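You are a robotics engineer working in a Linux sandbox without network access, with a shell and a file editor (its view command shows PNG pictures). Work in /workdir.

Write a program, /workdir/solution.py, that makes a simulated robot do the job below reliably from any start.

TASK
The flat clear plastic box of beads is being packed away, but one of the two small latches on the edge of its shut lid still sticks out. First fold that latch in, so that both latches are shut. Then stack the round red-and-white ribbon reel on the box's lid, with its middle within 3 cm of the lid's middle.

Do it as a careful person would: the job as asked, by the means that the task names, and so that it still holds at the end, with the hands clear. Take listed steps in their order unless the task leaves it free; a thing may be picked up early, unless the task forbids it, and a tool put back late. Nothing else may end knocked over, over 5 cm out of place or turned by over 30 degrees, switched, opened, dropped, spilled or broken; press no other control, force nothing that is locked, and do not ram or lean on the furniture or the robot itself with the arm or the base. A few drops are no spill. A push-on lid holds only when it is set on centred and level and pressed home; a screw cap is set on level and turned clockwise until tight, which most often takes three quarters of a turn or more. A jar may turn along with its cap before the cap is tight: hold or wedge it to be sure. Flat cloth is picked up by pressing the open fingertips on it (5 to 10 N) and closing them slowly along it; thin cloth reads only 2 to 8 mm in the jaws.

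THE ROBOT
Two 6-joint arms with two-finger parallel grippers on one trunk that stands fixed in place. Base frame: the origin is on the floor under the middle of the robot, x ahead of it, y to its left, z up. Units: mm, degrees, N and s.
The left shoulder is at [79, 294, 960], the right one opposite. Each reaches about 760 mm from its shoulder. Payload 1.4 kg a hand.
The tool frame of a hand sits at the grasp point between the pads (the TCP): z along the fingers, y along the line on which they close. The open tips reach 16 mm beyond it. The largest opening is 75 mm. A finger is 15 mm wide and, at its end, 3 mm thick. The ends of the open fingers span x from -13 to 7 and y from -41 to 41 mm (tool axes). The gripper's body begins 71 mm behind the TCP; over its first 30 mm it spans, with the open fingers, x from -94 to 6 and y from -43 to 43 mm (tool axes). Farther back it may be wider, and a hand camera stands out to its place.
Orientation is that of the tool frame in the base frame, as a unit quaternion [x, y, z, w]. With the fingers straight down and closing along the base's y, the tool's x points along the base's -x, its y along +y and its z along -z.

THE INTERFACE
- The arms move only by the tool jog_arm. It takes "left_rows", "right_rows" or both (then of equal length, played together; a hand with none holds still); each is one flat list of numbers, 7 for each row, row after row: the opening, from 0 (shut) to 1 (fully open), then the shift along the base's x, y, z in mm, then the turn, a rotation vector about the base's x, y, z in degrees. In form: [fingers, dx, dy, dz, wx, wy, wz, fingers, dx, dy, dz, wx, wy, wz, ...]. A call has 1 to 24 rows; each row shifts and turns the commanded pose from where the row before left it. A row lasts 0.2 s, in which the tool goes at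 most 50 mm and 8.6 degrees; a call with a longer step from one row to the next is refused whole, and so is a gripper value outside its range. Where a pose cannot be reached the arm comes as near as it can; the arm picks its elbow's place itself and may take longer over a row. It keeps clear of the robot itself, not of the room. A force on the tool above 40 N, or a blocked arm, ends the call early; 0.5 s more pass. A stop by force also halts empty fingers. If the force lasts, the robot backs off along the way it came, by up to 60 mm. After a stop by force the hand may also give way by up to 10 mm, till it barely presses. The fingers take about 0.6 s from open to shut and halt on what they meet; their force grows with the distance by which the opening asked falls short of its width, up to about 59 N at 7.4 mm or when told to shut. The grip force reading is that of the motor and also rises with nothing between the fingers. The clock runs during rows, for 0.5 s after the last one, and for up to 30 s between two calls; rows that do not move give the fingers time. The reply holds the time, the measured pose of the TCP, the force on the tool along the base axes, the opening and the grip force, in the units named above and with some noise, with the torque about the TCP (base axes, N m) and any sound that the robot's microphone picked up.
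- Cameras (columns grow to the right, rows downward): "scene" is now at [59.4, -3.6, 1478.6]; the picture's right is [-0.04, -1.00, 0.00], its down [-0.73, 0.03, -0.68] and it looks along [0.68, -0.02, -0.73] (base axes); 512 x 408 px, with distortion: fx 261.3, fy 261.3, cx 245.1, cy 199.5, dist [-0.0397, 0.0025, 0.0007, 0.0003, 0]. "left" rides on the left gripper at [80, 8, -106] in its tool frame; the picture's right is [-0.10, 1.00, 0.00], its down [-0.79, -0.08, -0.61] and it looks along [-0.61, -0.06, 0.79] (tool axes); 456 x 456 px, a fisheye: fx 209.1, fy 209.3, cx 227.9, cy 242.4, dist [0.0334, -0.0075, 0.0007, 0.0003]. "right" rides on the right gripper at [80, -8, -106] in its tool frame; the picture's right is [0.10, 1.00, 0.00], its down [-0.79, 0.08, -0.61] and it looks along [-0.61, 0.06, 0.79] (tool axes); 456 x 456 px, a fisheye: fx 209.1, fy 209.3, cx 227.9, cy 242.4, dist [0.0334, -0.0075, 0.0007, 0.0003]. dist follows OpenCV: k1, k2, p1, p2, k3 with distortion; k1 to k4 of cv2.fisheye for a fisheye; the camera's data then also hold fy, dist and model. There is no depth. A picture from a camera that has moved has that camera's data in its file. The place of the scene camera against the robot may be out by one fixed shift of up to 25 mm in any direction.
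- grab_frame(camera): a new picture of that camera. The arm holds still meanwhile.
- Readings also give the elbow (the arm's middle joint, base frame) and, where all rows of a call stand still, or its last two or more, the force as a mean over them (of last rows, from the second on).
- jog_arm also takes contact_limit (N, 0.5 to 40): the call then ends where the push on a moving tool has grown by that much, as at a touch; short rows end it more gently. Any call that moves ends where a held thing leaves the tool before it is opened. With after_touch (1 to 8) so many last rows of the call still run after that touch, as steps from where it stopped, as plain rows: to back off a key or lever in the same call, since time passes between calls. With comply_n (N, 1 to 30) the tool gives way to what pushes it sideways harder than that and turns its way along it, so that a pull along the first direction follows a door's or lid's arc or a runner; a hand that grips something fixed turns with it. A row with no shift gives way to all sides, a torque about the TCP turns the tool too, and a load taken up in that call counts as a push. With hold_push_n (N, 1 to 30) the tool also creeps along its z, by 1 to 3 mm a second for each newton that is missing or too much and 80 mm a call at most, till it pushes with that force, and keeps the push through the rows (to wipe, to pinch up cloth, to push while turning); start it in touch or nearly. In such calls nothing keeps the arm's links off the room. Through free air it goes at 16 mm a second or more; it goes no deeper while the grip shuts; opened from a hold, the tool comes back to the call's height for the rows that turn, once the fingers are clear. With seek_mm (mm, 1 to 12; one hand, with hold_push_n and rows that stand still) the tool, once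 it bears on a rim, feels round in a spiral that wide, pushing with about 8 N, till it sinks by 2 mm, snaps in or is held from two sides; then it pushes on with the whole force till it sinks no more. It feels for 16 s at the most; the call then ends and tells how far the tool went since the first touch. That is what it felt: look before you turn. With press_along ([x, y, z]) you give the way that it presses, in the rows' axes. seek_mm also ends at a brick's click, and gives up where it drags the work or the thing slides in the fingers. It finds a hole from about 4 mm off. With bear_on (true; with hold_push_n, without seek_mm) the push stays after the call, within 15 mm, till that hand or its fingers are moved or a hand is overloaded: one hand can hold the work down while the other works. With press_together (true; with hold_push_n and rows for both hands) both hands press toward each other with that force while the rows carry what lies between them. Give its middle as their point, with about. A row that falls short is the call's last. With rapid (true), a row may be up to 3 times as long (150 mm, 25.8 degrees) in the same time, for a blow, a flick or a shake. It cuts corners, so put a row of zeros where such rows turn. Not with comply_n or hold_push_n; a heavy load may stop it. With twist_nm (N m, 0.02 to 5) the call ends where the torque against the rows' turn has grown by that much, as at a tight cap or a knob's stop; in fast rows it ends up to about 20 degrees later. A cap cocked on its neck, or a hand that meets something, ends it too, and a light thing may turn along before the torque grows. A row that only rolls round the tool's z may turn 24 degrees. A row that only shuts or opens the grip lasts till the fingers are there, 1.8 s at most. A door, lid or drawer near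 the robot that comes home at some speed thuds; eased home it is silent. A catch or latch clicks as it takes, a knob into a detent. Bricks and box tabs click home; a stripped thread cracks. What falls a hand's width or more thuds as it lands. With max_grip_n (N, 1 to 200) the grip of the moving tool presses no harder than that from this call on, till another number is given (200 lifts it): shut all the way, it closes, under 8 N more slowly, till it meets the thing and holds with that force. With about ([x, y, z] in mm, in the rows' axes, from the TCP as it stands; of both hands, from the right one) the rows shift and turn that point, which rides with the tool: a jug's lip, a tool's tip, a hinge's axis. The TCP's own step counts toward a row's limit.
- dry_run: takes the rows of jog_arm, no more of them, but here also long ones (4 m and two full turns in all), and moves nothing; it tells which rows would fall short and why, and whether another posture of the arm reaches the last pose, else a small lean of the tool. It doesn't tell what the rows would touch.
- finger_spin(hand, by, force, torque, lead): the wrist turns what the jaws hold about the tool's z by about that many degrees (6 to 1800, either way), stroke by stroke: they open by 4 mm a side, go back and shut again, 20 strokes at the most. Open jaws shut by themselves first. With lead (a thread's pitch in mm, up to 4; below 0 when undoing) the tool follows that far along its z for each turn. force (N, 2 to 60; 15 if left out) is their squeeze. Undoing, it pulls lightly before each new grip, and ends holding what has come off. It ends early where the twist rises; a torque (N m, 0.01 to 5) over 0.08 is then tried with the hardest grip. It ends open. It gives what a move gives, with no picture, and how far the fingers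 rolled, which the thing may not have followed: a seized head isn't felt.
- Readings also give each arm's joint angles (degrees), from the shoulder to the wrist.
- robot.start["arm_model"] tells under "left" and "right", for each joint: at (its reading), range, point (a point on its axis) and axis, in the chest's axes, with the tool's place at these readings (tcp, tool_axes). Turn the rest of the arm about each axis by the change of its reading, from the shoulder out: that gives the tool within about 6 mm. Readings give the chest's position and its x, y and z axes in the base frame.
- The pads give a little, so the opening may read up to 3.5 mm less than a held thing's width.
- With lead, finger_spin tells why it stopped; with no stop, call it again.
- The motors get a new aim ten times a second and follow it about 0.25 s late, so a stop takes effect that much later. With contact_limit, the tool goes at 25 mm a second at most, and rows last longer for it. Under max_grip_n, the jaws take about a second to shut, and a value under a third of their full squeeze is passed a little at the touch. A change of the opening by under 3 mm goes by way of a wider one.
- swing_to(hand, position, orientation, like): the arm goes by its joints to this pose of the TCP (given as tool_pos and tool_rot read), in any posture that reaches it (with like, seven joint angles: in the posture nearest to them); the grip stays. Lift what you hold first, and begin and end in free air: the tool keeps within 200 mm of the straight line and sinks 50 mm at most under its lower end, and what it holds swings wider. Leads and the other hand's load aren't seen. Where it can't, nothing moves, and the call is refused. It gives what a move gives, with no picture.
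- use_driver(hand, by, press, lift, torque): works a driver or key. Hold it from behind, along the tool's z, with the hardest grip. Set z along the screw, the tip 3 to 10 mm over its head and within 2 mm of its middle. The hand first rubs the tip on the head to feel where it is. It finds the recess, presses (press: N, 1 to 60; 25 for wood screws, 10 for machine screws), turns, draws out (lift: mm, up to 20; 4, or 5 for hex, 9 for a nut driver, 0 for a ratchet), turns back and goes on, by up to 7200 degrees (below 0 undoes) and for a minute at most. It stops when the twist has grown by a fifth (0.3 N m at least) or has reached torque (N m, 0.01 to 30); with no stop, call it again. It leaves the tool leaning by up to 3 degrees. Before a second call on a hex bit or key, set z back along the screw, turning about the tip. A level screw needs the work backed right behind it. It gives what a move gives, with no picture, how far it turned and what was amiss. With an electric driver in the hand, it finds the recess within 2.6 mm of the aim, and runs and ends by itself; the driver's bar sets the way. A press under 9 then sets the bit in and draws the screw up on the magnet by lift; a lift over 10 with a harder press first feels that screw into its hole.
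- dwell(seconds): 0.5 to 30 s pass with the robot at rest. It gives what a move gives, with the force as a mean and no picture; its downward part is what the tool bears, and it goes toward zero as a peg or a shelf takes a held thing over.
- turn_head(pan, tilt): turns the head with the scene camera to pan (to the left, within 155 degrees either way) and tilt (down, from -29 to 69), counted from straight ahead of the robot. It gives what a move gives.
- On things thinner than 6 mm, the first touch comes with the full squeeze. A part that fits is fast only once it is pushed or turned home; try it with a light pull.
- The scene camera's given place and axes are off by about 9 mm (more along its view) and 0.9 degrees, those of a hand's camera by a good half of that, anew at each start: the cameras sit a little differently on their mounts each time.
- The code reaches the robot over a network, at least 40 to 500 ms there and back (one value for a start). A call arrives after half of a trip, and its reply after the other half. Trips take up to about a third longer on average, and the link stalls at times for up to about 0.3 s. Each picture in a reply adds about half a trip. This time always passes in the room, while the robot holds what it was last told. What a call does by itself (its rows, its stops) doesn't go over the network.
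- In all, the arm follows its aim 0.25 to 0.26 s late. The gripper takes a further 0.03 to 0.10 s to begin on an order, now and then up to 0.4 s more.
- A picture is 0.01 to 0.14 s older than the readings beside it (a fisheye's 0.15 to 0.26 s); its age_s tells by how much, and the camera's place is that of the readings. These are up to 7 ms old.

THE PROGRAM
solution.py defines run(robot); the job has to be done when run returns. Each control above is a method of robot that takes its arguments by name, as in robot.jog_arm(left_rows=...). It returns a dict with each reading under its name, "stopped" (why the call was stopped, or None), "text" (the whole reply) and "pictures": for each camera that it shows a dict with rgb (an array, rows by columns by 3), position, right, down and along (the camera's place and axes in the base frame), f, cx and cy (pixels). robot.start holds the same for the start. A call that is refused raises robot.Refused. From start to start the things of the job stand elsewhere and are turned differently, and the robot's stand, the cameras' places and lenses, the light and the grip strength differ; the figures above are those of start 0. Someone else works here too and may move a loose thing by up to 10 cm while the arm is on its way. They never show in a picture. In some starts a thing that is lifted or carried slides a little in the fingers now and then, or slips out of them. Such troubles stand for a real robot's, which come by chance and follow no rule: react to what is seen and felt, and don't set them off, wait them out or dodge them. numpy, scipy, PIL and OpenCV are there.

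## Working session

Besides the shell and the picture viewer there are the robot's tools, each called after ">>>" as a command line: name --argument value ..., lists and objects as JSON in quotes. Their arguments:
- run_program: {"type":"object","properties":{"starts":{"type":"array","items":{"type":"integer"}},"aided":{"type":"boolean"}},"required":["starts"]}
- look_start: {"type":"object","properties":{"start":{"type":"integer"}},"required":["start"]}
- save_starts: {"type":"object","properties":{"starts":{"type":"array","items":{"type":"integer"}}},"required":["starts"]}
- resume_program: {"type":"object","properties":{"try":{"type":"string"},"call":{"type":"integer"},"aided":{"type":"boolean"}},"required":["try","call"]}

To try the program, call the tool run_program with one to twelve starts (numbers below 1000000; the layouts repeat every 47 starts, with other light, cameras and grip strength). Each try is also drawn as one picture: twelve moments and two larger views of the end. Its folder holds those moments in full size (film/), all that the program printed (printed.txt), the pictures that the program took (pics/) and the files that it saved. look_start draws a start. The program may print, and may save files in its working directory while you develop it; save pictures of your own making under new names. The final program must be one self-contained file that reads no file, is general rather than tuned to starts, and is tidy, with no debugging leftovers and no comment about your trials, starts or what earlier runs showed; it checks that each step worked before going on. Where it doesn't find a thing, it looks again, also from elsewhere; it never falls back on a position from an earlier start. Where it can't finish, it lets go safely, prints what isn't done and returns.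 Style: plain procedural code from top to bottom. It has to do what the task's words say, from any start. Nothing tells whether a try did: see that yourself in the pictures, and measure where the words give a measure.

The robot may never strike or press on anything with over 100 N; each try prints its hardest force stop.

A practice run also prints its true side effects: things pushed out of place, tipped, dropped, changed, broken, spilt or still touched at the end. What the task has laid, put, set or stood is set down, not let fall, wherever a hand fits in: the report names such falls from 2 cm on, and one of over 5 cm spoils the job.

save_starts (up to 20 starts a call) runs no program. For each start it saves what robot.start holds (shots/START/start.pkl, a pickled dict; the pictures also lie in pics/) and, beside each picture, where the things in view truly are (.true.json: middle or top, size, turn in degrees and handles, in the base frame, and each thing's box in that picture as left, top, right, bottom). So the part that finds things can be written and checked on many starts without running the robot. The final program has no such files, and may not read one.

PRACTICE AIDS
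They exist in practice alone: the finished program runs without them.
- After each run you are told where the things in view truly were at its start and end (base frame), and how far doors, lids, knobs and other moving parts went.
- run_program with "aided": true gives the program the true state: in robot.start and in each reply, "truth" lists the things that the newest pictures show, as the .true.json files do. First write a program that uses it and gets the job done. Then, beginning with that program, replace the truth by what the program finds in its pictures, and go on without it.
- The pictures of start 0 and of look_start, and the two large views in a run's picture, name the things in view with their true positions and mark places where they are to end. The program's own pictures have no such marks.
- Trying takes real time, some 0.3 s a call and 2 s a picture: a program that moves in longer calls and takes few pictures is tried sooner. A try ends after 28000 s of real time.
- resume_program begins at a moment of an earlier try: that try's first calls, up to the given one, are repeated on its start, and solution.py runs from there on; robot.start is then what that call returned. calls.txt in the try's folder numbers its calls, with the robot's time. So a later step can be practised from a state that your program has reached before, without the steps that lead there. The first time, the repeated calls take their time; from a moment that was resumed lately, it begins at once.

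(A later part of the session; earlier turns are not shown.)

View /tmp/a.png

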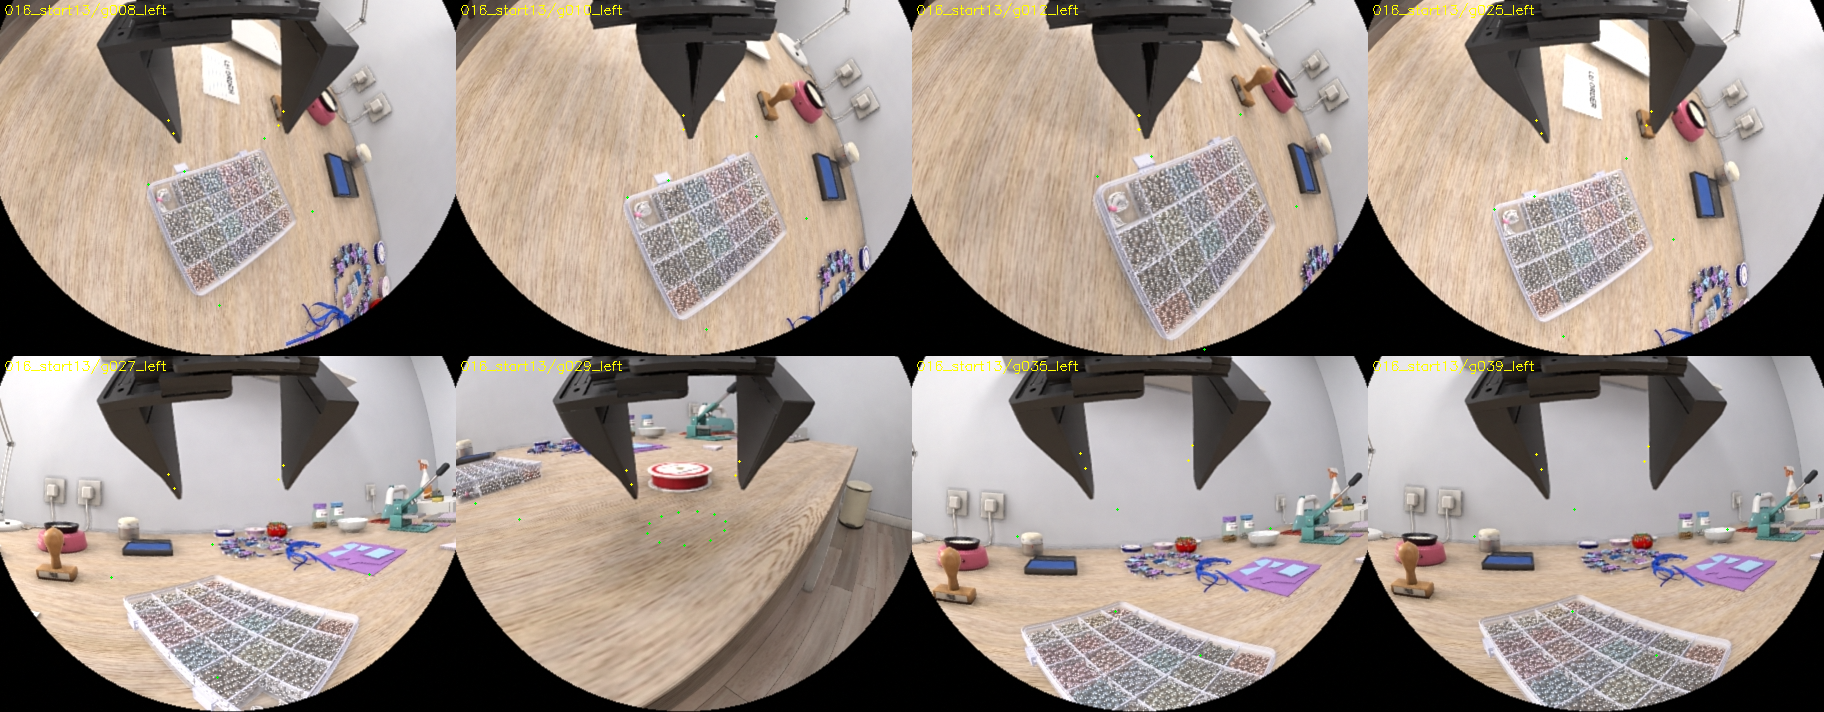

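```bash
cd /workdir; ls; ls runs | tail -20; wc -l src/*.py dev/*.py; cat dev/build.sh; cat dev/lg.sh; cat dev/wrap.py
```

```text
__pycache__
dev
pics
runs
shots
solution.py
src
start0
013_start23
013_start8
014_start0
014_start1
014_start10
014_start3
014_start4
014_start5
014_start6
014_start7
014_start8
014_start9
015_start0
015_start7
016_start1
016_start13
016_start34
016_start4
016_start6
016_start8
   50 src/p1_head.py
  176 src/p2_motion.py
  272 src/p3_vision.py
  162 src/p4_plan.py
  295 src/p5_task.py
   36 dev/cam.py
   25 dev/collect.py
   41 dev/fing.py
   28 dev/fing2.py
   11 dev/kin.py
   41 dev/lib0.py
   13 dev/mont.py
   10 dev/summ.py
   17 dev/summ2.py
   13 dev/t1.py
   16 dev/t2.py
   37 dev/t3.py
   18 dev/tb.py
    7 dev/tf.py
   14 dev/tr.py
   10 dev/tr2.py
   19 dev/ts.py
   17 dev/vis.py
   39 dev/wrap.py
 1367 total
#!/bin/sh
cd /workdir
if [ "$1" = final ]; then cat src/p1_head.py src/p2_motion.py src/p3_vision.py src/p4_plan.py src/p5_task.py | grep -v '# DEV$' > solution.py
else cat src/p1_head.py src/p2_motion.py src/p3_vision.py src/p4_plan.py src/p5_task.py dev/wrap.py > solution.py; fi
python3 -m py_compile solution.py && wc -l solution.py
#!/bin/sh
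# brief log
for d in "$@"; do echo "== $d"; grep -E '^[A-Z]|not found|reach|stopped|  carry|missed|set down|replanned' $d/dev.log | grep -v -E '^LENS|^SURVEY|reach_out' | cut -c1-200; grep -E 'out of reach' $d/dev.log | cut -c1-250; cat $d/printed.txt; done


# ======== development wrapper
import pickle as _pk, time as _time, traceback as _tb, sys as _sys
_run = run
_D = {'truth': {}, 'n': 0}
def _log(*a):
    with open('dev.log', 'a') as f: print(*a, file=f)
class _Proxy:
    def __init__(s, r):
        s.r = r; s.start = r.start; s.Refused = r.Refused; s.last = r.start; s.k = 0; s.note(r.start)
    def note(s, r):
        for t in r.get('truth') or []: _D['truth'][t['name']] = t
        if 'left_tool_pos' in r: s.last = r
    def __getattr__(s, name):
        fn = getattr(s.r, name)
        def call(**kw):
            r = fn(**kw); s.note(r); s.k += 1; T = _D['truth']
            who = '>'.join(f.name for f in _tb.extract_stack()[:-1] if f.filename == __file__ and f.name not in ('run', 'jog', 'move', 'take_picture'))
            if name == 'grab_frame':
                d = dict(r); d['state'] = {k: v for k, v in s.last.items() if k not in ('pictures', 'truth')}
                d['alltruth'] = {k: v for k, v in T.items() if 'bead box' in k or 'reel' in k}; d['who'] = who; d.pop('truth', None)
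                d['shift'] = {a['side']: a['lens_shift'].copy() for a in _D.get('arms', [])}
                _pk.dump(d, open('g%03d_%s.pkl' % (s.k, kw['camera']), 'wb'))
                _log(s.k, 'GRAB', kw['camera'], who)
            elif name == 'jog_arm':
                h = 'left' if 'left_rows' in kw else 'right'
                extra = [k[:40] + ':' + str(v)[:90] for k, v in r.items() if k not in ('stopped', 'text', 'time', 'truth', 'pictures') and not k.startswith(('left_', 'right_', 'chest', 'head', 'left joints', 'right joints'))]
                g = lambda n, k: T.get(n, {}).get(k)
                _log(s.k, r['time'], h[0], who, r[h + '_tool_pos'], 'F', r[h + '_ft_force'], 'o', r[h + '_opening'], r[h + '_grasp_force'], *extra,
                     *(['|', g('left bead box latch', 'now'), g('bead box', 'centre'), g('bead box', 'yaw'), g('ribbon reel', 'centre'), g('ribbon reel', 'tilt')] if T else []))
            return r
        return call
_make_arm = make_arm
def make_arm(robot, side):
    a = _make_arm(robot, side); _D.setdefault('arms', []).append(a); return a
def run(robot):
    np.set_printoptions(precision=1, suppress=True, linewidth=200)
    _run(_Proxy(robot))
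```

```bash
cd /workdir; cat src/p1_head.py src/p2_motion.py
```

```text
"""Fold in the bead box's open latch, then stack the ribbon reel on the middle of its lid.

Lengths are in mm and angles in degrees. A pose is a position and a 3 x 3 matrix whose columns are
its axes in the base frame.
"""
import cv2
import numpy as np
from scipy import ndimage
from scipy.optimize import least_squares
from scipy.spatial.transform import Rotation

UP = np.array([0.0, 0.0, 1.0])
TABLE_Z = 750.0
MAP_HALF, MAP_PITCH = 500, 5
HEAD_VIEWS = [(0, 52), (0, 40), (25, 48), (-25, 48)]

# The hand, in its tool frame.
TIP_CORNERS = np.array([[x, y, 16.0] for x in (-4, 7) for y in (-2.5, 2.5)])
FINGER_EDGES = np.array([[0, 0.36, -1], [0, -0.36, -1], [-0.96, 0.3, -1], [-0.96, -0.3, -1]])
BODY_CORNERS = np.array([[x, y, -71.0] for x in (-94, 6) for y in (-43, 43)])
FINGER_OUTLINE = np.array([[6.7, 21.2, -47], [6.6, 6.9, -12.3], [6.7, 2, 13.5], [6, 0.7, 15.1], [-2.1, -0.2, 15.5],
                           [-14.6, -0.2, 3.3], [-43, 1.6, -28.7]])
PAD = np.array([-1.0, 0.0, 5.0])
LENS = np.array([80.0, 0.0, -106.0])
CAMERA_BODY, CAMERA_RADIUS = np.array([86.0, 0.0, -116.0]), 19.0

# The arm.
DEAD_BAND = np.array([0.2, 0.75, 0.3, 0.3, 0.25, 0.22])
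# How far from its base an arm can fold a latch or push a wall, by the angle that the wall faces away from it.
FOLD_REACH = [60, 90, 120, 150, 180], [712, 692, 635, 520, 440]
PUSH_REACH = [90, 120, 165], [712, 688, 630]

# The box. Its frame lies in the middle of its lid, with x along it and y toward the latches.
BOX_HALF, BOX_HEIGHT = np.array([93.0, 64.5]), 23.0
LATCHES = -50.5, 50.5
TURNING_DRAG = 90.0
CELL = np.array([30.25, 30.55])
# Brightness, redness and yellowness of its compartments against the table.
BEAD_TONES = 0.01 * np.dstack([
    [[-18, -19, -19, -19, -17, -13], [-23, -21, -15, -17, -22, -11],
     [-20, -15, -18, -18, -23, -10], [-7, -26, -20, -21, -23, -11]],
    [[5, -3, 1, 2, 0, 5], [-1, -3, -8, 4, 5, -1], [-1, -4, -2, 5, 9, -2], [1, -1, -5, 8, 6, -1]],
    [[-8, -19, -25, -21, -18, -9], [-18, -19, -31, -23, -14, -8],
     [-20, -19, -27, -14, -11, -16], [-15, -19, -30, -16, -16, -18]]])

# The reel. Its frame lies in the middle of its top.
REEL_RADIUS, REEL_HEIGHT = 36.0, 16.0
RING_RADII, RIBBON_RADIUS = (26.6, 31.6), 30.6
# Tones of its white top, of the red ring on that, and of its ribbon.
REEL_TONES = np.array([[0.15, 0, -0.15], [-0.8, 0.8, 0.7], [-1.2, 0.8, 0.6]])


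# ---------------------------------------------------------------- geometry

def unit(v):
    return v / np.linalg.norm(v, axis=-1, keepdims=True)


def flat(v):
    return v * [1.0, 1.0, 0.0]


def turn(vector):
    return Rotation.from_rotvec(vector, degrees=True).as_matrix()


def heading(v):
    return np.degrees(np.arctan2(v[..., 1], v[..., 0]))


def wrap(angle):
    return (angle + 180) % 360 - 180


# ---------------------------------------------------------------- arms

def make_arm(robot, side):
    """The arm's measures, taken from its model, and the state that its moves keep up to date."""
    model = robot.start["arm_model"][side]
    foot, shoulder, _, elbow, wrist, swivel, _ = np.array(model["point"], float)
    tool_axes, tcp = np.array(model["tool_axes"], float), np.array(model["tcp"], float)
    neck = (swivel - wrist) @ tool_axes[2]
    arm = {
        "robot": robot, "side": side, "reading": robot.start,
        "base": np.array(robot.start["chest position"]) + [foot[0], foot[1], shoulder[2]],
        "hip": np.linalg.norm(flat(shoulder - foot)),
        "upper": np.linalg.norm(elbow - shoulder), "fore": np.linalg.norm(wrist - elbow), "neck": neck,
        "hand": tool_axes @ (tcp - wrist) * [1, 0, 1] - [0, 0, neck],
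        "grip": 1.0, "lead": np.zeros(6), "trim": np.zeros(3), "lens_shift": np.zeros(3), "clarity": -1, "clicks": 0,
    }
    arm["aim"] = tool_pose(arm)
    return arm


def tool_pose(arm):
    reading, side = arm["reading"], arm["side"]
    return np.array(reading[side + "_tool_pos"], float), Rotation.from_quat(reading[side + "_tool_rot"]).as_matrix()


def joints(arm, position, axes):
    """Joint angles (swing, shoulder, elbow, wrist, lean, roll) of tool poses, and the reach to spare."""
    swivel = position - axes @ arm["hand"] - arm["base"]
    out = unit(flat(swivel))
    x, z = axes[..., 0], axes[..., 2]
    pitch = np.arctan2((z * out).sum(-1), -z[..., 2])
    lean = np.arcsin((z * np.cross(UP, out)).sum(-1))
    unrolled = -np.cos(pitch)[..., None] * out - np.sin(pitch)[..., None] * UP
    roll = np.arctan2((np.cross(unrolled, x) * z).sum(-1), (unrolled * x).sum(-1))
    ahead = (swivel * out).sum(-1) - arm["hip"] - arm["neck"] * np.sin(pitch)
    above = swivel[..., 2] + arm["neck"] * np.cos(pitch)
    upper, fore = arm["upper"], arm["fore"]
    spare = upper + fore - np.hypot(ahead, above)
    span = np.clip(np.hypot(ahead, above), 50, upper + fore - 5)
    shoulder = np.arctan2(above, ahead) + np.arccos((span ** 2 + upper ** 2 - fore ** 2) / (2 * span * upper))
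    elbow = -np.arccos((span ** 2 - upper ** 2 - fore ** 2) / (2 * upper * fore))
    angles = [np.radians(heading(out)), shoulder, elbow, pitch - shoulder - elbow, lean, roll]
    return np.degrees(np.stack(angles, -1)), spare


def hand_axes(swing, pitch, lean, roll):
    angles = np.stack(np.broadcast_arrays(swing, 180 - pitch, -lean), -1)
    return Rotation.from_euler("ZYX", angles, degrees=True).as_matrix() @ turn(np.multiply.outer(roll, UP))


def pose_of(arm, angles):
    swing, shoulder, elbow, wrist, lean, roll = angles
    pitch = shoulder + elbow + wrist
    slopes = np.radians([0, shoulder, shoulder + elbow, pitch - 90])
    links = np.array([arm["hip"], arm["upper"], arm["fore"], arm["neck"]])
    axes = hand_axes(swing, pitch, lean, roll)
    swivel = turn(swing * UP) @ [links @ np.cos(slopes), 0, links @ np.sin(slopes)]
    return arm["base"] + swivel + axes @ arm["hand"], axes


def strain(arm, position, axes):
    """A cost that grows toward the limits of the arm and is infinite beyond them."""
    angles, spare = joints(arm, position, axes)
    fits = (spare > 9) & (spare < 300) & (abs(angles[..., 3] - 76) < 82) & (abs(angles[..., 5]) < 112)
    return np.where(fits, 0.4 * np.maximum(36 - spare, 0) + 0.03 * abs(angles[..., 5]), np.inf)


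def postures(arm, target, coarse=1):
    """Many orientations of the hand near a target, and how far each is tilted from upright."""
    grid = np.mgrid[-20:61:5 * coarse, -50:51:5 * coarse, -105:106:7.5 * coarse].reshape(3, -1)
    axes = hand_axes(heading(target - arm["base"]), *grid)
    return axes, np.degrees(np.arccos(-axes[:, 2, 2].clip(-1, 1)))


def jog(arm, poses, **options):
    """Command these poses, one to a row. Returns False if the robot cut the move short."""
    rows = []
    for position, axes in poses:
        spin = Rotation.from_matrix(axes @ arm["aim"][1].T).as_rotvec(degrees=True)
        shift = position - arm["aim"][0]
        parts = int(max(np.linalg.norm(shift) / 48, np.linalg.norm(spin) / 8.4)) + 1
        rows += [[arm["grip"], *(shift / parts), *(spin / parts)]] * parts
        arm["aim"] = position, axes
    for first in range(0, len(rows), 24):
        numbers = np.ravel(rows[first:first + 24]).tolist()
        reply = arm["reading"] = arm["robot"].jog_arm(**{arm["side"] + "_rows": numbers}, **options)
        arm["clicks"] += "click" in str(reply.get("heard"))
        if reply["stopped"] or "out of reach" in reply["text"]:
            arm["aim"] = tool_pose(arm)
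            return False
    return True


def move(arm, places, axes=None, step=30.0):
    """Take the tool through one or more places, leading each joint by its dead band."""
    position, present = tool_pose(arm)
    axes = present if axes is None else axes
    angles = joints(arm, position, present)[0]
    poses = []
    for place in np.atleast_2d(places):
        change = joints(arm, place, axes)[0] - angles
        arm["lead"] = np.where(abs(change) > 0.06, DEAD_BAND * np.sign(change), arm["lead"])
        count = int(max(np.linalg.norm(place - position) / step, abs(change).max() / 7)) + 1
        for share in np.arange(1, count + 1) / count:
            on_way, turned = pose_of(arm, angles + share * change)
            on_way[2] = position[2] + share * (place[2] - position[2])
            led, turned = pose_of(arm, joints(arm, on_way, turned)[0] + arm["lead"])
            poses.append((led + arm["trim"], turned))
        position, angles = place, angles + change
    return jog(arm, poses)


def move_exactly(arm, place, axes, step=30.0, within=1.5):
    """A move through free air that is trimmed until the tool reads where it should be."""
    for _ in range(4):
        if not move(arm, place, axes, step):
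            return False
        miss = place - tool_pose(arm)[0]
        if np.linalg.norm(miss) < within:
            return True
        arm["trim"] = np.clip(arm["trim"] + 0.6 * miss.clip(-5, 5), -12, 12)
    return np.linalg.norm(miss) < within + 3


def travel(arm, place, axes):
    """Go to a pose by way of a height at which the hand clears the things on the table."""
    position = tool_pose(arm)[0]
    if position[2] < TABLE_Z + 90:
        move(arm, flat(position) + (TABLE_Z + 100) * UP)
    move(arm, [flat(place) + max(place[2], TABLE_Z + 100) * UP, place], axes)


def set_grip(arm, opening, **options):
    arm["grip"] = opening
    jog(arm, [arm["aim"]] * 3, **options)
    return arm["reading"][arm["side"] + "_opening"]


def park(arm):
    """Bring the hand to its side of the robot, out of the head camera's view of the table."""
    place = flat(arm["base"]) + [240, 110 * np.sign(arm["base"][1]), TABLE_Z + 210]
    if np.linalg.norm(tool_pose(arm)[0] - place) > 30:
        travel(arm, place, hand_axes(heading(place - arm["base"]), 10, 0, 0))


def reach_out(arms, arm, grip, place, axes):
    """Send one hand over the table, once the other one is out of its way."""
    for other in arms:
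        if other is not arm:
            park(other)
    arm["grip"] = grip
    travel(arm, place, axes)
```

```bash
cd /workdir; cat src/p3_vision.py
```

```text
# ---------------------------------------------------------------- pictures

def project(picture, points):
    x, y, z = np.moveaxis((points - picture["position"]) @ picture["axes"], -1, 0)
    off_axis, k = np.hypot(x, y) + 1e-9, picture["dist"]
    if picture["model"] == "fisheye":
        r, terms = np.arctan2(off_axis, z), [k[3], k[2], k[1], k[0], 1]
    else:
        r, terms = np.minimum(off_axis / np.maximum(z, 1), 2), [k[4], k[1], k[0], 1]
    scale = r * np.polyval(terms, r * r) / off_axis
    return np.stack([picture["f"] * x * scale + picture["cx"], picture["fy"] * y * scale + picture["cy"]], -1)


def sample(picture, points):
    """The colours seen at an array of points; NaN where the camera does not see them."""
    pixels = project(picture, points).astype(np.float32).reshape(len(points), -1, 2)
    colours = cv2.remap(picture["rgb"], pixels, None, cv2.INTER_LINEAR, borderValue=(np.nan,) * 3)
    return colours.reshape(points.shape)


def lattice(origin, axes, xs, ys):
    return origin + np.multiply.outer(ys, axes[:, 1])[:, None] + np.multiply.outer(xs, axes[:, 0])


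def tones(rgb):
    """Brightness, redness and yellowness as logarithms, so that light and colour cast only shift them."""
    red, green, blue = np.moveaxis(np.log((rgb + 12) / 180), -1, 0)
    return np.stack([green, red - 1.5 * green + 0.5 * blue, red - blue], -1).astype(np.float32)


def take_picture(robot, camera):
    picture = dict(robot.grab_frame(camera=camera)["pictures"][camera])
    picture["rgb"] = np.array(picture["rgb"], np.float32)
    picture["axes"] = np.array([picture["right"], picture["down"], picture["along"]], float).T
    return picture


def hide(picture, points):
    """Mark the part of a picture that a body with these corners covers as unseen."""
    hull = cv2.convexHull(project(picture, points).round().astype(np.int32))
    covered = cv2.fillConvexPoly(np.zeros(picture["rgb"].shape[:2], np.uint8), hull, 1)
    picture["rgb"][cv2.dilate(covered, np.ones((5, 5))) > 0] = np.nan


def hand_picture(arm):
    """A picture from a hand's camera, placed by the fingers that it shows, and with the hand hidden."""
    picture = take_picture(arm["robot"], arm["side"])
    position, axes = tool_pose(arm)
    opening = arm["reading"][arm["side"] + "_opening"]
    stops = np.interp(np.arange(32), [0, 6, 12, 21, 25, 31], [0, 1, 2, 4, 5, 6])
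    finger = np.stack([np.interp(stops, range(7), column) for column in FINGER_OUTLINE.T], -1) + [0, opening / 2, 0]
    fingers = position + np.stack([finger, finger[::-1] * [1, -1, 1]]) @ axes.T
    if opening > 74 and arm["grip"] == 1:
        brightness = np.sqrt(picture["rgb"].mean(-1))
        inward = unit(np.gradient(project(picture, fingers), axis=1)).reshape(-1, 2)[:, ::-1] * [1, -1]
        shift = np.zeros(3)
        for step, count, gap in (2, 10, 2.5), (0.7, 4, 1.5), (0.2, 4, 1.2):
            shifts = shift + step * (np.indices([2 * count + 1] * 3).reshape(3, -1).T - count)
            pixels = project(picture, fingers.reshape(-1, 3) - shifts[:, None] @ axes.T)
            outer, inner = (cv2.remap(brightness, (pixels + side * inward).astype(np.float32), None, cv2.INTER_LINEAR)
                            for side in (-gap, gap))
            contrast = np.tanh((outer - inner) / 5)
            best = contrast.mean(1).argmax()
            shift, clarity = shifts[best], np.percentile(contrast[best], 15)
        if clarity > arm["clarity"]:
            arm["lens_shift"], arm["clarity"] = shift, clarity
    picture["position"] = picture["position"] + axes @ arm["lens_shift"]
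    rows, columns = np.indices(picture["rgb"].shape[:2])
    picture["rgb"][np.hypot(columns - picture["cx"], rows - picture["cy"]) > 1.14 * picture["f"]] = np.nan
    picture["rgb"][int(project(picture, fingers[0, 0])[1]):] = np.nan
    for finger in fingers:
        hide(picture, finger)
    return picture


def plane_view(picture, pose, half, pitch):
    """The tones on a square of the plane of a pose, as if seen from straight above."""
    count = 2 * int(half / pitch) + 1
    line = pitch * (np.arange(3 * count) - (3 * count - 1) / 2) / 3
    return tones(cv2.resize(sample(picture, lattice(*pose, line, line)), (count, count), interpolation=cv2.INTER_AREA))


def likeness(view, pattern):
    """The correlation of a pattern with each place in a view, leaving out what is unknown in either."""
    def slide(a, b):
        return cv2.matchTemplate(a, b, cv2.TM_CCORR)

    seen, known = (np.isfinite(layers[..., 0]).astype(np.float32) for layers in (view, pattern))
    count = slide(seen, known).clip(1)
    score = 0
    for got, wanted in zip(*(cv2.split(np.nan_to_num(layers).astype(np.float32)) for layers in (view, pattern))):
        got_sum, wanted_sum, noise = slide(got, known), slide(seen, wanted), 0.05 * wanted.var() * known.sum()
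        got_spread = (slide(got * got, known) - got_sum ** 2 / count).clip(0) + noise
        wanted_spread = (slide(seen, wanted * wanted) - wanted_sum ** 2 / count).clip(0) + noise
        score += (slide(got, wanted) - got_sum * wanted_sum / count) / np.sqrt(got_spread * wanted_spread)
    return score / 3 * np.minimum(2 * count / known.sum(), 1)


def search(picture, looks, half, pitch, guesses, reach, turns=(0,)):
    """The score and pose at which a thing that looks so fits best, in the planes of some guessed poses."""
    line = pitch * np.arange(-(half // pitch), half // pitch + 1)
    found = []
    for origin, axes in guesses:
        view = plane_view(picture, (origin, axes), half + reach, pitch)
        for angle in turns:
            turned = axes @ turn(angle * UP)
            score = likeness(view, looks((picture["position"] - origin) @ turned, lattice(0, turn(-angle * UP), line, line)))
            ys, xs = pitch * (np.indices(score.shape).reshape(2, -1) - len(score) // 2)
            best = np.where(np.hypot(xs, ys) <= reach, score.ravel(), -1).argmax()
            found.append((score.flat[best], (origin + axes @ [xs[best], ys[best], 0], turned)))
    return max(found, key=lambda one: one[0])


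def nearer_and_farther(picture, pose, rise, step):
    """Poses along the line of sight, up to some mm higher or lower, in steps of apparent size."""
    sight = pose[0] - picture["position"]
    count = np.ceil(min(rise / max(-sight[2], 1), 0.35) / step)
    return [(picture["position"] + np.exp(step * k) * sight, pose[1]) for k in np.arange(-count, count + 1)]


def snap(picture, pose, marks, normals, offsets, weights, level):
    """The pose that shifts marks on a thing by the offsets measured along their normals, and what is left over."""
    sights = pose[0] + (marks + offsets[:, None] * normals) @ pose[1].T - picture["position"]
    pixels = [project(picture, pose[0] + (marks + step) @ pose[1].T) for step in (0, normals, np.cross(UP, normals))]
    across, along = pixels[1] - pixels[0], unit(pixels[2] - pixels[0])
    pixels_per_mm = abs(across[:, 0] * along[:, 1] - across[:, 1] * along[:, 0])

    def changed(change):
        return pose[0] + change[:3], pose[1] @ turn(change[3:])

    def misfit(change):
        position, axes = changed(change)
        eye, ways = (picture["position"] - position) @ axes, sights @ axes
        hits = eye + ways * ((marks[:, 2] - eye[2]) / ways[:, 2])[:, None]
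        return pixels_per_mm * ((hits - marks) * normals).sum(-1)

    def cost(change):
        return np.r_[weights * misfit(change), 8 * (changed(change)[1][:, 2] - level), 0.01 * change]

    change = least_squares(cost, np.zeros(6), loss="soft_l1", f_scale=0.5).x
    return changed(change), abs(misfit(change))


def box_looks(eye, points):
    """The tones that an eye sees at a lattice of points on the lid's plane, in the box's frame."""
    beads = (points + 6 * (points - eye) / max(eye[2], 1))[..., :2]
    column, row = np.moveaxis((beads / CELL + [3, 2]).clip(0, [5, 3]).astype(int), -1, 0)
    outside = (abs(beads) - CELL * [3, 2]).max(-1, keepdims=True)
    pattern = BEAD_TONES[row, column] * (([0, 0, 5] - outside) / 4 + 0.5).clip(0, 1)
    return np.where(outside < 16, cv2.GaussianBlur(pattern, (0, 0), 0.8), np.nan)


def fit_box(picture, pose):
    """Refine the box's pose by the pale walls between its compartments; also the share of them that was seen."""
    marks = np.array([[x, y + 0.5, 0] for x in range(-2, 3) for y in range(-2, 2)]
                     + [[x + 0.5, y, 0] for x in range(-3, 3) for y in range(-1, 2)]) * [*CELL, 0] - [0, 0, 4]
    normals = np.repeat(np.eye(3)[:2], [20, 18], axis=0)
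    for reach, length in (9, 25), (4, 15), (2.5, 12):
        steps = np.arange(-reach - 3, reach + 3.1, 0.25)
        strips = (marks[:, None, None] + steps[:, None, None] * normals[:, None, None]
                  + np.arange(-length, length + 1)[:, None] * np.cross(UP, normals)[:, None, None])
        blue = np.sort(np.log(sample(picture, pose[0] + strips @ pose[1].T)[..., 2] + 12))
        profiles = ndimage.gaussian_filter1d(blue[..., :3 * length // 2].mean(2), 2, axis=1)
        ridges = np.nan_to_num(profiles[:, 12:-12] - (profiles[:, :-24] + profiles[:, 24:]) / 2)
        weights = (ridges.max(1) / 0.06).clip(0, 1)
        pose, misfit = snap(picture, pose, marks, normals, steps[12 + ridges.argmax(1)], weights, UP)
    return pose, ((misfit < 1) * weights).sum() / max(np.isfinite(profiles).all(1).sum(), 12)


def spot_box(picture, guess, reach):
    """The box's rough pose in a hand's picture, within some mm of a guess, or None."""
    _, pose = search(picture, box_looks, 132, 6, nearer_and_farther(picture, guess, 15, 0.12), reach, [-8, 0, 8])
    score, pose = search(picture, box_looks, 132, 4, nearer_and_farther(picture, pose, 15, 0.05), 16, [-4, 0, 4])
    _log('  box score %.2f' % score, pose[0] - guess[0])  # DEV
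    return pose if score > 0.42 else None


def find_box(picture, guess, reach):
    """The box's exact pose in a hand's picture, within some mm of a guess, or None."""
    rough = spot_box(picture, guess, reach)
    if rough is None:
        return None
    starts = [rough, guess] if np.linalg.norm(rough[0] - guess[0]) < 18 else [rough]
    pose, share = max((fit_box(picture, start) for start in starts), key=lambda fit: fit[1])
    _log('  box share %.2f' % share, pose[0], Rotation.from_matrix(pose[1] @ guess[1].T).as_rotvec(degrees=True))  # DEV
    return pose if share > 0.7 and pose[1][2, 2] > 0.98 else None


def reel_parts(eye, points):
    """How much of the reel's top, its red ring and its ribbon an eye sees toward a lattice of points in its frame."""
    def within(radius, places):
        gap = radius - np.linalg.norm(places, axis=-1)
        return (gap / (np.hypot(*np.gradient(gap)).clip(0.1, 8)) + 0.5).clip(0, 1)

    ways = points - eye
    drift = flat(ways) / (-ways[..., 2:]).clip(0.1)
    hits = flat(eye) + eye[2] * drift
    depth = (-(hits * drift).sum(-1) / (drift ** 2).sum(-1).clip(1e-6)).clip(1, REEL_HEIGHT - 1)
    top = within(REEL_RADIUS, hits)
    ring = within(RING_RADII[1], hits) - within(RING_RADII[0], hits)
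    ribbon = within(RIBBON_RADIUS, hits + depth[..., None] * drift) * (1 - top) * (1 - within(REEL_RADIUS, hits + drift))
    return np.dstack([top, ring, ribbon])


def reel_looks(eye, points):
    return cv2.GaussianBlur(reel_parts(eye, points) @ REEL_TONES, (0, 0), 1)


def find_reel(picture, place, reach, level=UP):
    """The reel's pose in a hand's picture, within some mm of a place and roughly level, or None."""
    def facing(place, normal):
        side = unit(np.cross(level, place - eye))
        return place, np.column_stack([side, np.cross(normal, side), normal])

    def misfit(change, blur):
        position, axes = pose[0] + change[:3], pose[1] @ turn([*change[3:], 0])
        parts = np.dstack([reel_parts((eye - position) @ axes, (points - position) @ axes), seen, redness])
        parts = cv2.GaussianBlur(np.where(seen[..., None], parts, 0), (0, 0), blur)[seen]
        rest = parts[:, :4] @ np.linalg.lstsq(parts[:, :4], parts[:, 4], rcond=None)[0] - parts[:, 4]
        return np.r_[rest / (parts[:, 4].std() + 1) / len(rest) ** 0.5, 0.003 * change[3:]]

    eye = picture["position"]
    screen = facing(place, unit(eye - place))
    to_reel = screen[1].T @ facing(place, level)[1]
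    screens = [(eye + size * (place - eye), screen[1]) for size in np.geomspace(0.8, 1.25, 5)]
    score, (place, _) = search(picture, lambda *view: reel_looks(*(part @ to_reel for part in view)), 44, 2, screens, reach)
    pose, line = facing(place, level), np.arange(-45, 46)
    points = lattice(*facing(place, unit(eye - place)), line, line)
    redness = sample(picture, points) @ [1, -1.2, 0.2]
    near = reel_parts((eye - place) @ pose[1], (points - place) @ pose[1]).any(-1)
    seen = np.isfinite(redness) & ndimage.binary_dilation(near, iterations=6)
    if score < 0.3 or seen.sum() < 500:
        _log('  reel not found', score)  # DEV
        return None
    change = np.zeros(5)
    for blur in 3, 1.3:
        fit = least_squares(misfit, change, args=(blur,), max_nfev=15, ftol=1e-4)
        change = fit.x
    pose = place + change[:3], pose[1] @ turn([*change[3:], 0])
    _log('  reel score %.2f rest %.2f' % (score, 2 * fit.cost), pose[0], pose[1][:2, 2] * 57, change[:3])  # DEV
    return pose if 2 * fit.cost < 0.25 else None


def sticking_out(picture, box, along):
    """How plainly a pale tab stands out from the lid's edge at a latch: about 1 if open and 0 if shut."""
    def paleness(xs, ys):
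        red, _, blue = np.log(sample(picture, lattice(box[0] - 3 * box[1][:, 2], box[1], xs, ys)) + 12).mean((0, 1))
        return 1.5 * blue - red

    def contrast(ys):
        xs = along + np.arange(-4, 5)
        return paleness(xs, ys) - np.fmax(paleness(xs - 16, ys), paleness(xs + 16, ys))

    root, end = (contrast(BOX_HALF[1] + start + np.arange(4)) for start in (0.5, 7))
    _log('  latch %d root %.3f end %.3f' % (along, root, end))  # DEV
    return end / max(root, end, 0.03)


def free_table(picture, box):
    """A map round the box of the distance to any other thing or edge, and where the table's front edge is."""
    middle = flat(box[0]) + TABLE_Z * UP
    view = cv2.GaussianBlur(np.nan_to_num(plane_view(picture, (middle, np.eye(3)), MAP_HALF, MAP_PITCH), nan=-3), (0, 0), 0.8)
    even = (cv2.morphologyEx(view, cv2.MORPH_GRADIENT, np.ones((3, 3))) < [0.13, 0.05, 0.06]).all(-1)
    line = np.arange(-MAP_HALF, MAP_HALF + 1, MAP_PITCH)
    from_box = (abs(lattice(0, box[1].T, line, line)[..., :2]) - BOX_HALF).max(-1)
    parts, _ = ndimage.label(ndimage.binary_opening(even, iterations=2))
    table = parts == np.bincount(parts[(parts > 0) & (from_box < 100)], minlength=1).argmax()
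    front = middle[0] + line[(table.mean(0) > 0.2).argmax()]
    free = ndimage.median_filter(table, 5) | (from_box < 25) | (middle[0] + line < front + 15)
    return MAP_PITCH * (ndimage.distance_transform_edt(free) - ndimage.distance_transform_edt(~free)), front
```

```bash
cd /workdir; cat src/p4_plan.py
```

```text
# ---------------------------------------------------------------- plans

def plan_view(arms, box):
    """The arm and pose from which a hand camera looks squarely down on the box and its latches."""
    plans = []
    for arm in arms:
        axes, tilt = postures(arm, box[0], 2)
        sight = axes @ unit(np.array([-0.07, 0, 1])) * 230
        places = box[0] - sight - axes @ LENS
        beyond_latches = (-sight @ box[1][:, 1] - BOX_HALF[1]).clip(0)
        cost = tilt + 0.5 * beyond_latches + strain(arm, places, axes) + 2 * (box[0][2] + 50 - places[:, 2]).clip(0)
        plans.append((cost.min(), arm, places[cost.argmin()], axes[cost.argmin()]))
    return min(plans, key=lambda plan: plan[0])


def leading_tip(axes, outward):
    """The part of the shut fingertips, from the TCP, that meets a face with this outward normal first."""
    corners = np.einsum("...ij,kj->...ki", axes, TIP_CORNERS)
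    weights = np.exp(-(corners - corners.mean(-2, keepdims=True)) @ outward)[..., None]
    return (weights * corners).sum(-2) / weights.sum(-2)


def overhang(axes, wall_axes):
    """By how many degrees the shut fingers lean over a wall."""
    edges = np.einsum("...ij,kj->...ki", wall_axes.T @ axes, FINGER_EDGES)
    return np.degrees(np.arctan2(-edges[..., 1], edges[..., 2])).max(-1)


def headroom(axes):
    """How far the hand's body and its camera are above the fingertips."""
    body = np.minimum((axes[..., 2, :] @ BODY_CORNERS.T).min(-1), axes[..., 2, :] @ CAMERA_BODY - CAMERA_RADIUS)
    return body - (axes[..., 2, :] @ TIP_CORNERS.T).mean(-1)


def wall_pose(box, spot, facing):
    """The frame at a spot on the lid's edge, with y pointing outward; both are complex numbers in the box's frame."""
    return box[0] + box[1] @ [spot.real, spot.imag, 0], box[1] @ turn((np.angle(facing, deg=True) - 90) * UP)


def plan_stroke(arms, wall, path, most_overhang):
    """The cost, arm and orientation with which the shut fingertips can follow a path in a wall's frame."""
    plans = []
    for arm in arms:
        axes, tilt = postures(arm, wall[0])
        lean = overhang(axes, wall[1])
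        cost = tilt + 2 * (lean + 4).clip(0) + (-lean - 15).clip(0)
        cost[(lean > most_overhang) | (headroom(wall[1].T @ axes) < 22)] = np.inf
        tips = leading_tip(axes, wall[1][:, 1])
        cost += np.max([strain(arm, wall[0] + wall[1] @ point - tips, axes) for point in path], 0)
        plans.append((cost.min(), arm, axes[cost.argmin()]))
    return min(plans, key=lambda plan: plan[0])


def plan_press(arms, places):
    """The cost, arm and orientation with which the shut fingertips can press down at all these places."""
    plans = []
    for arm in arms:
        axes, tilt = postures(arm, places[0])
        cost = tilt + np.max([strain(arm, place - leading_tip(axes, UP), axes) for place in places], 0)
        cost += 0.5 * (50 - headroom(axes)).clip(0)
        cost[places[0][2] + headroom(axes) < TABLE_Z + BOX_HEIGHT + 12] = np.inf
        plans.append((cost.min(), arm, axes[cost.argmin()]))
    return min(plans, key=lambda plan: plan[0])


def plan_carry(arms, reel, box):
    """The cost and arm to stack the reel, the hand's orientation at both ends, and how far it sets it down short."""
    plans = []
    for arm in arms:
        tilt, swerve, more_tilt, short = np.mgrid[10:46:2.5, -60:61:10, 0:9:4, 0:49:4].reshape(4, -1)
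        out = unit(flat(box[0] - arm["base"]))
        picking = hand_axes(heading(reel - arm["base"]) + swerve, tilt, 0, 0)
        putting = hand_axes(heading(out), tilt + more_tilt, 0, 0)
        pick, put = reel - picking @ PAD, box[0] + REEL_HEIGHT * UP - np.outer(short, out) - putting @ PAD
        cost = 0.3 * abs(tilt - 22) + 0.1 * abs(swerve) + 0.6 * more_tilt + 1.5 * short
        cost += np.maximum(strain(arm, pick - 5 * UP, picking), strain(arm, pick - 60 * picking[..., 2], picking))
        cost += strain(arm, put - 5 * UP, putting)
        camera = (pick + picking @ CAMERA_BODY - box[0]) @ box[1]
        over_box = (abs(camera[:, :2]) < BOX_HALF + CAMERA_RADIUS + 25).all(1)
        cost[over_box & (camera[:, 2] < CAMERA_RADIUS + 12)] = np.inf
        for side in -1, 1:
            finger = (reel + 45 * side * picking[..., 1] - box[0]) @ box[1]
            cost += 2 * (20 - (abs(finger[:, :2]) - BOX_HALF).max(1)).clip(0, 30)
        best = cost.argmin()
        plans.append((cost[best], arm, picking[best], putting[best], short[best] * out))
    return min(plans, key=lambda plan: plan[0])


def planar(pose):
    """A pose on the table as two complex numbers: its place, and the direction of its x axis."""
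    return complex(*pose[0][:2]), np.exp(1j * np.radians(heading(pose[1][:, 0])))


def room_at(work, places):
    """The distance from complex places on the table to the nearest thing other than the box."""
    cells = (places - planar(work["box"])[0] + MAP_HALF * (1 + 1j)) / MAP_PITCH
    return ndimage.map_coordinates(work["room"], [cells.imag, cells.real], order=1, mode="nearest")


def spare_reach(arms, places, facings, limits):
    """The reach that the better arm has to spare at walls with these complex places and outward normals."""
    ways = np.array([complex(*arm["base"][:2]) - places for arm in arms])
    return (np.interp(abs(np.angle(facings / ways, deg=True)), *limits) - abs(ways)).max(0)


def possible_pushes():
    """Rows of spot, facing and stroke for a fingertip, and the shift and turn that these give the box."""
    (length, width), pushes = BOX_HALF, []
    walls = [(side * complex(x, width), side * 1j) for side in (-1, 1) for x in (-76, -26, 0, 26, 76)]
    walls += [(side * complex(length, y), side) for side in (-1, 1) for y in (-48, -24, 0, 24, 48)]
    for spot, facing in walls:
        for way in -facing * np.exp(1j * np.radians([-20, 0, 20])):
            direction = 1
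            for gone in range(5, 81, 5):
                lever = spot * direction
                direction *= np.exp(5j * (way * lever.conjugate()).imag / (TURNING_DRAG ** 2 + abs(lever) ** 2))
                if gone in (15, 25, 40, 60, 80) and abs(np.angle(-way / facing / direction, deg=True)) < 25:
                    pushes.append([spot, facing, gone * way, spot + gone * way - spot * direction, direction])
    return np.array(pushes)


def plan_pushes(work, badness):
    """First pushes (spot, facing, stroke) of the short series that most lessen the badness of the box's pose."""
    pushes = possible_pushes()
    spot, facing, stroke, shift, spin = pushes.T
    rim = np.r_[np.unique(spot), np.add.outer([-BOX_HALF[0], BOX_HALF[0]], [-1j * BOX_HALF[1], 1j * BOX_HALF[1]]).ravel()]
    place, direction = (np.array([[value]]) for value in planar(work["box"]))
    nearest = min(work["front"] + 60, place.real.item())
    to_beat, outcome = badness(place, direction).item(), np.full(len(pushes), np.inf)
    effort, first = 0, np.arange(len(pushes))
    for _ in range(4):
        touch, outward = place + direction * spot, direction * facing
        place, direction = place + direction * shift, direction * spin
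        crowding = (5 - room_at(work, place[..., None] + direction[..., None] * rim)).max(-1).clip(0)
        spare = spare_reach(work["arms"], touch, outward, PUSH_REACH)
        effort = effort + 8 + 0.08 * abs(stroke) + crowding + 2 * (10 - room_at(work, touch + 22 * outward)).clip(0)
        effort = effort + 0.2 * (25 - spare).clip(0)
        spare = np.minimum(spare, spare_reach(work["arms"], place + direction * spot, outward, PUSH_REACH))
        effort[(spare < 0) | (place.real < nearest)] = np.inf
        total, first = effort + badness(place, direction), np.broadcast_to(first, effort.shape)
        np.minimum.at(outcome, first, total)
        kept = np.argsort(total, axis=None)[:250, None]
        place, direction, effort, first = (values.ravel()[kept] for values in (place, direction, effort, first))
    return [pushes[k, :3] for k in np.argsort(outcome)[:20] if outcome[k] < to_beat]


def plan_slide(work):
    """The shortest slide over free table that brings the reel to where one hand can stack it, or None."""
    reel, box = work["reel"], work["box"]
    for length in range(40, 321, 20):
        for angle in sorted(range(90, 271, 15), key=lambda angle: abs(angle - 180)):
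            way = turn(angle * UP)[:, 0]
            track = reel + np.outer(np.arange(10, length + 1, 10), way)
            from_box = np.linalg.norm((abs((track - box[0]) @ box[1])[:, :2] - BOX_HALF).clip(0), axis=1)
            ahead = (track[2:] + REEL_RADIUS * way) @ [1, 1j, 0]
            if (from_box.min() > min(REEL_RADIUS + 20, from_box[0] - 1) and room_at(work, ahead).min() > 5
                    and track[-1, 0] > work["front"] + 50
                    and np.isfinite(plan_carry(work["arms"], track[-1] - 25 * way, box)[0])):
                return length * way
    return None
```

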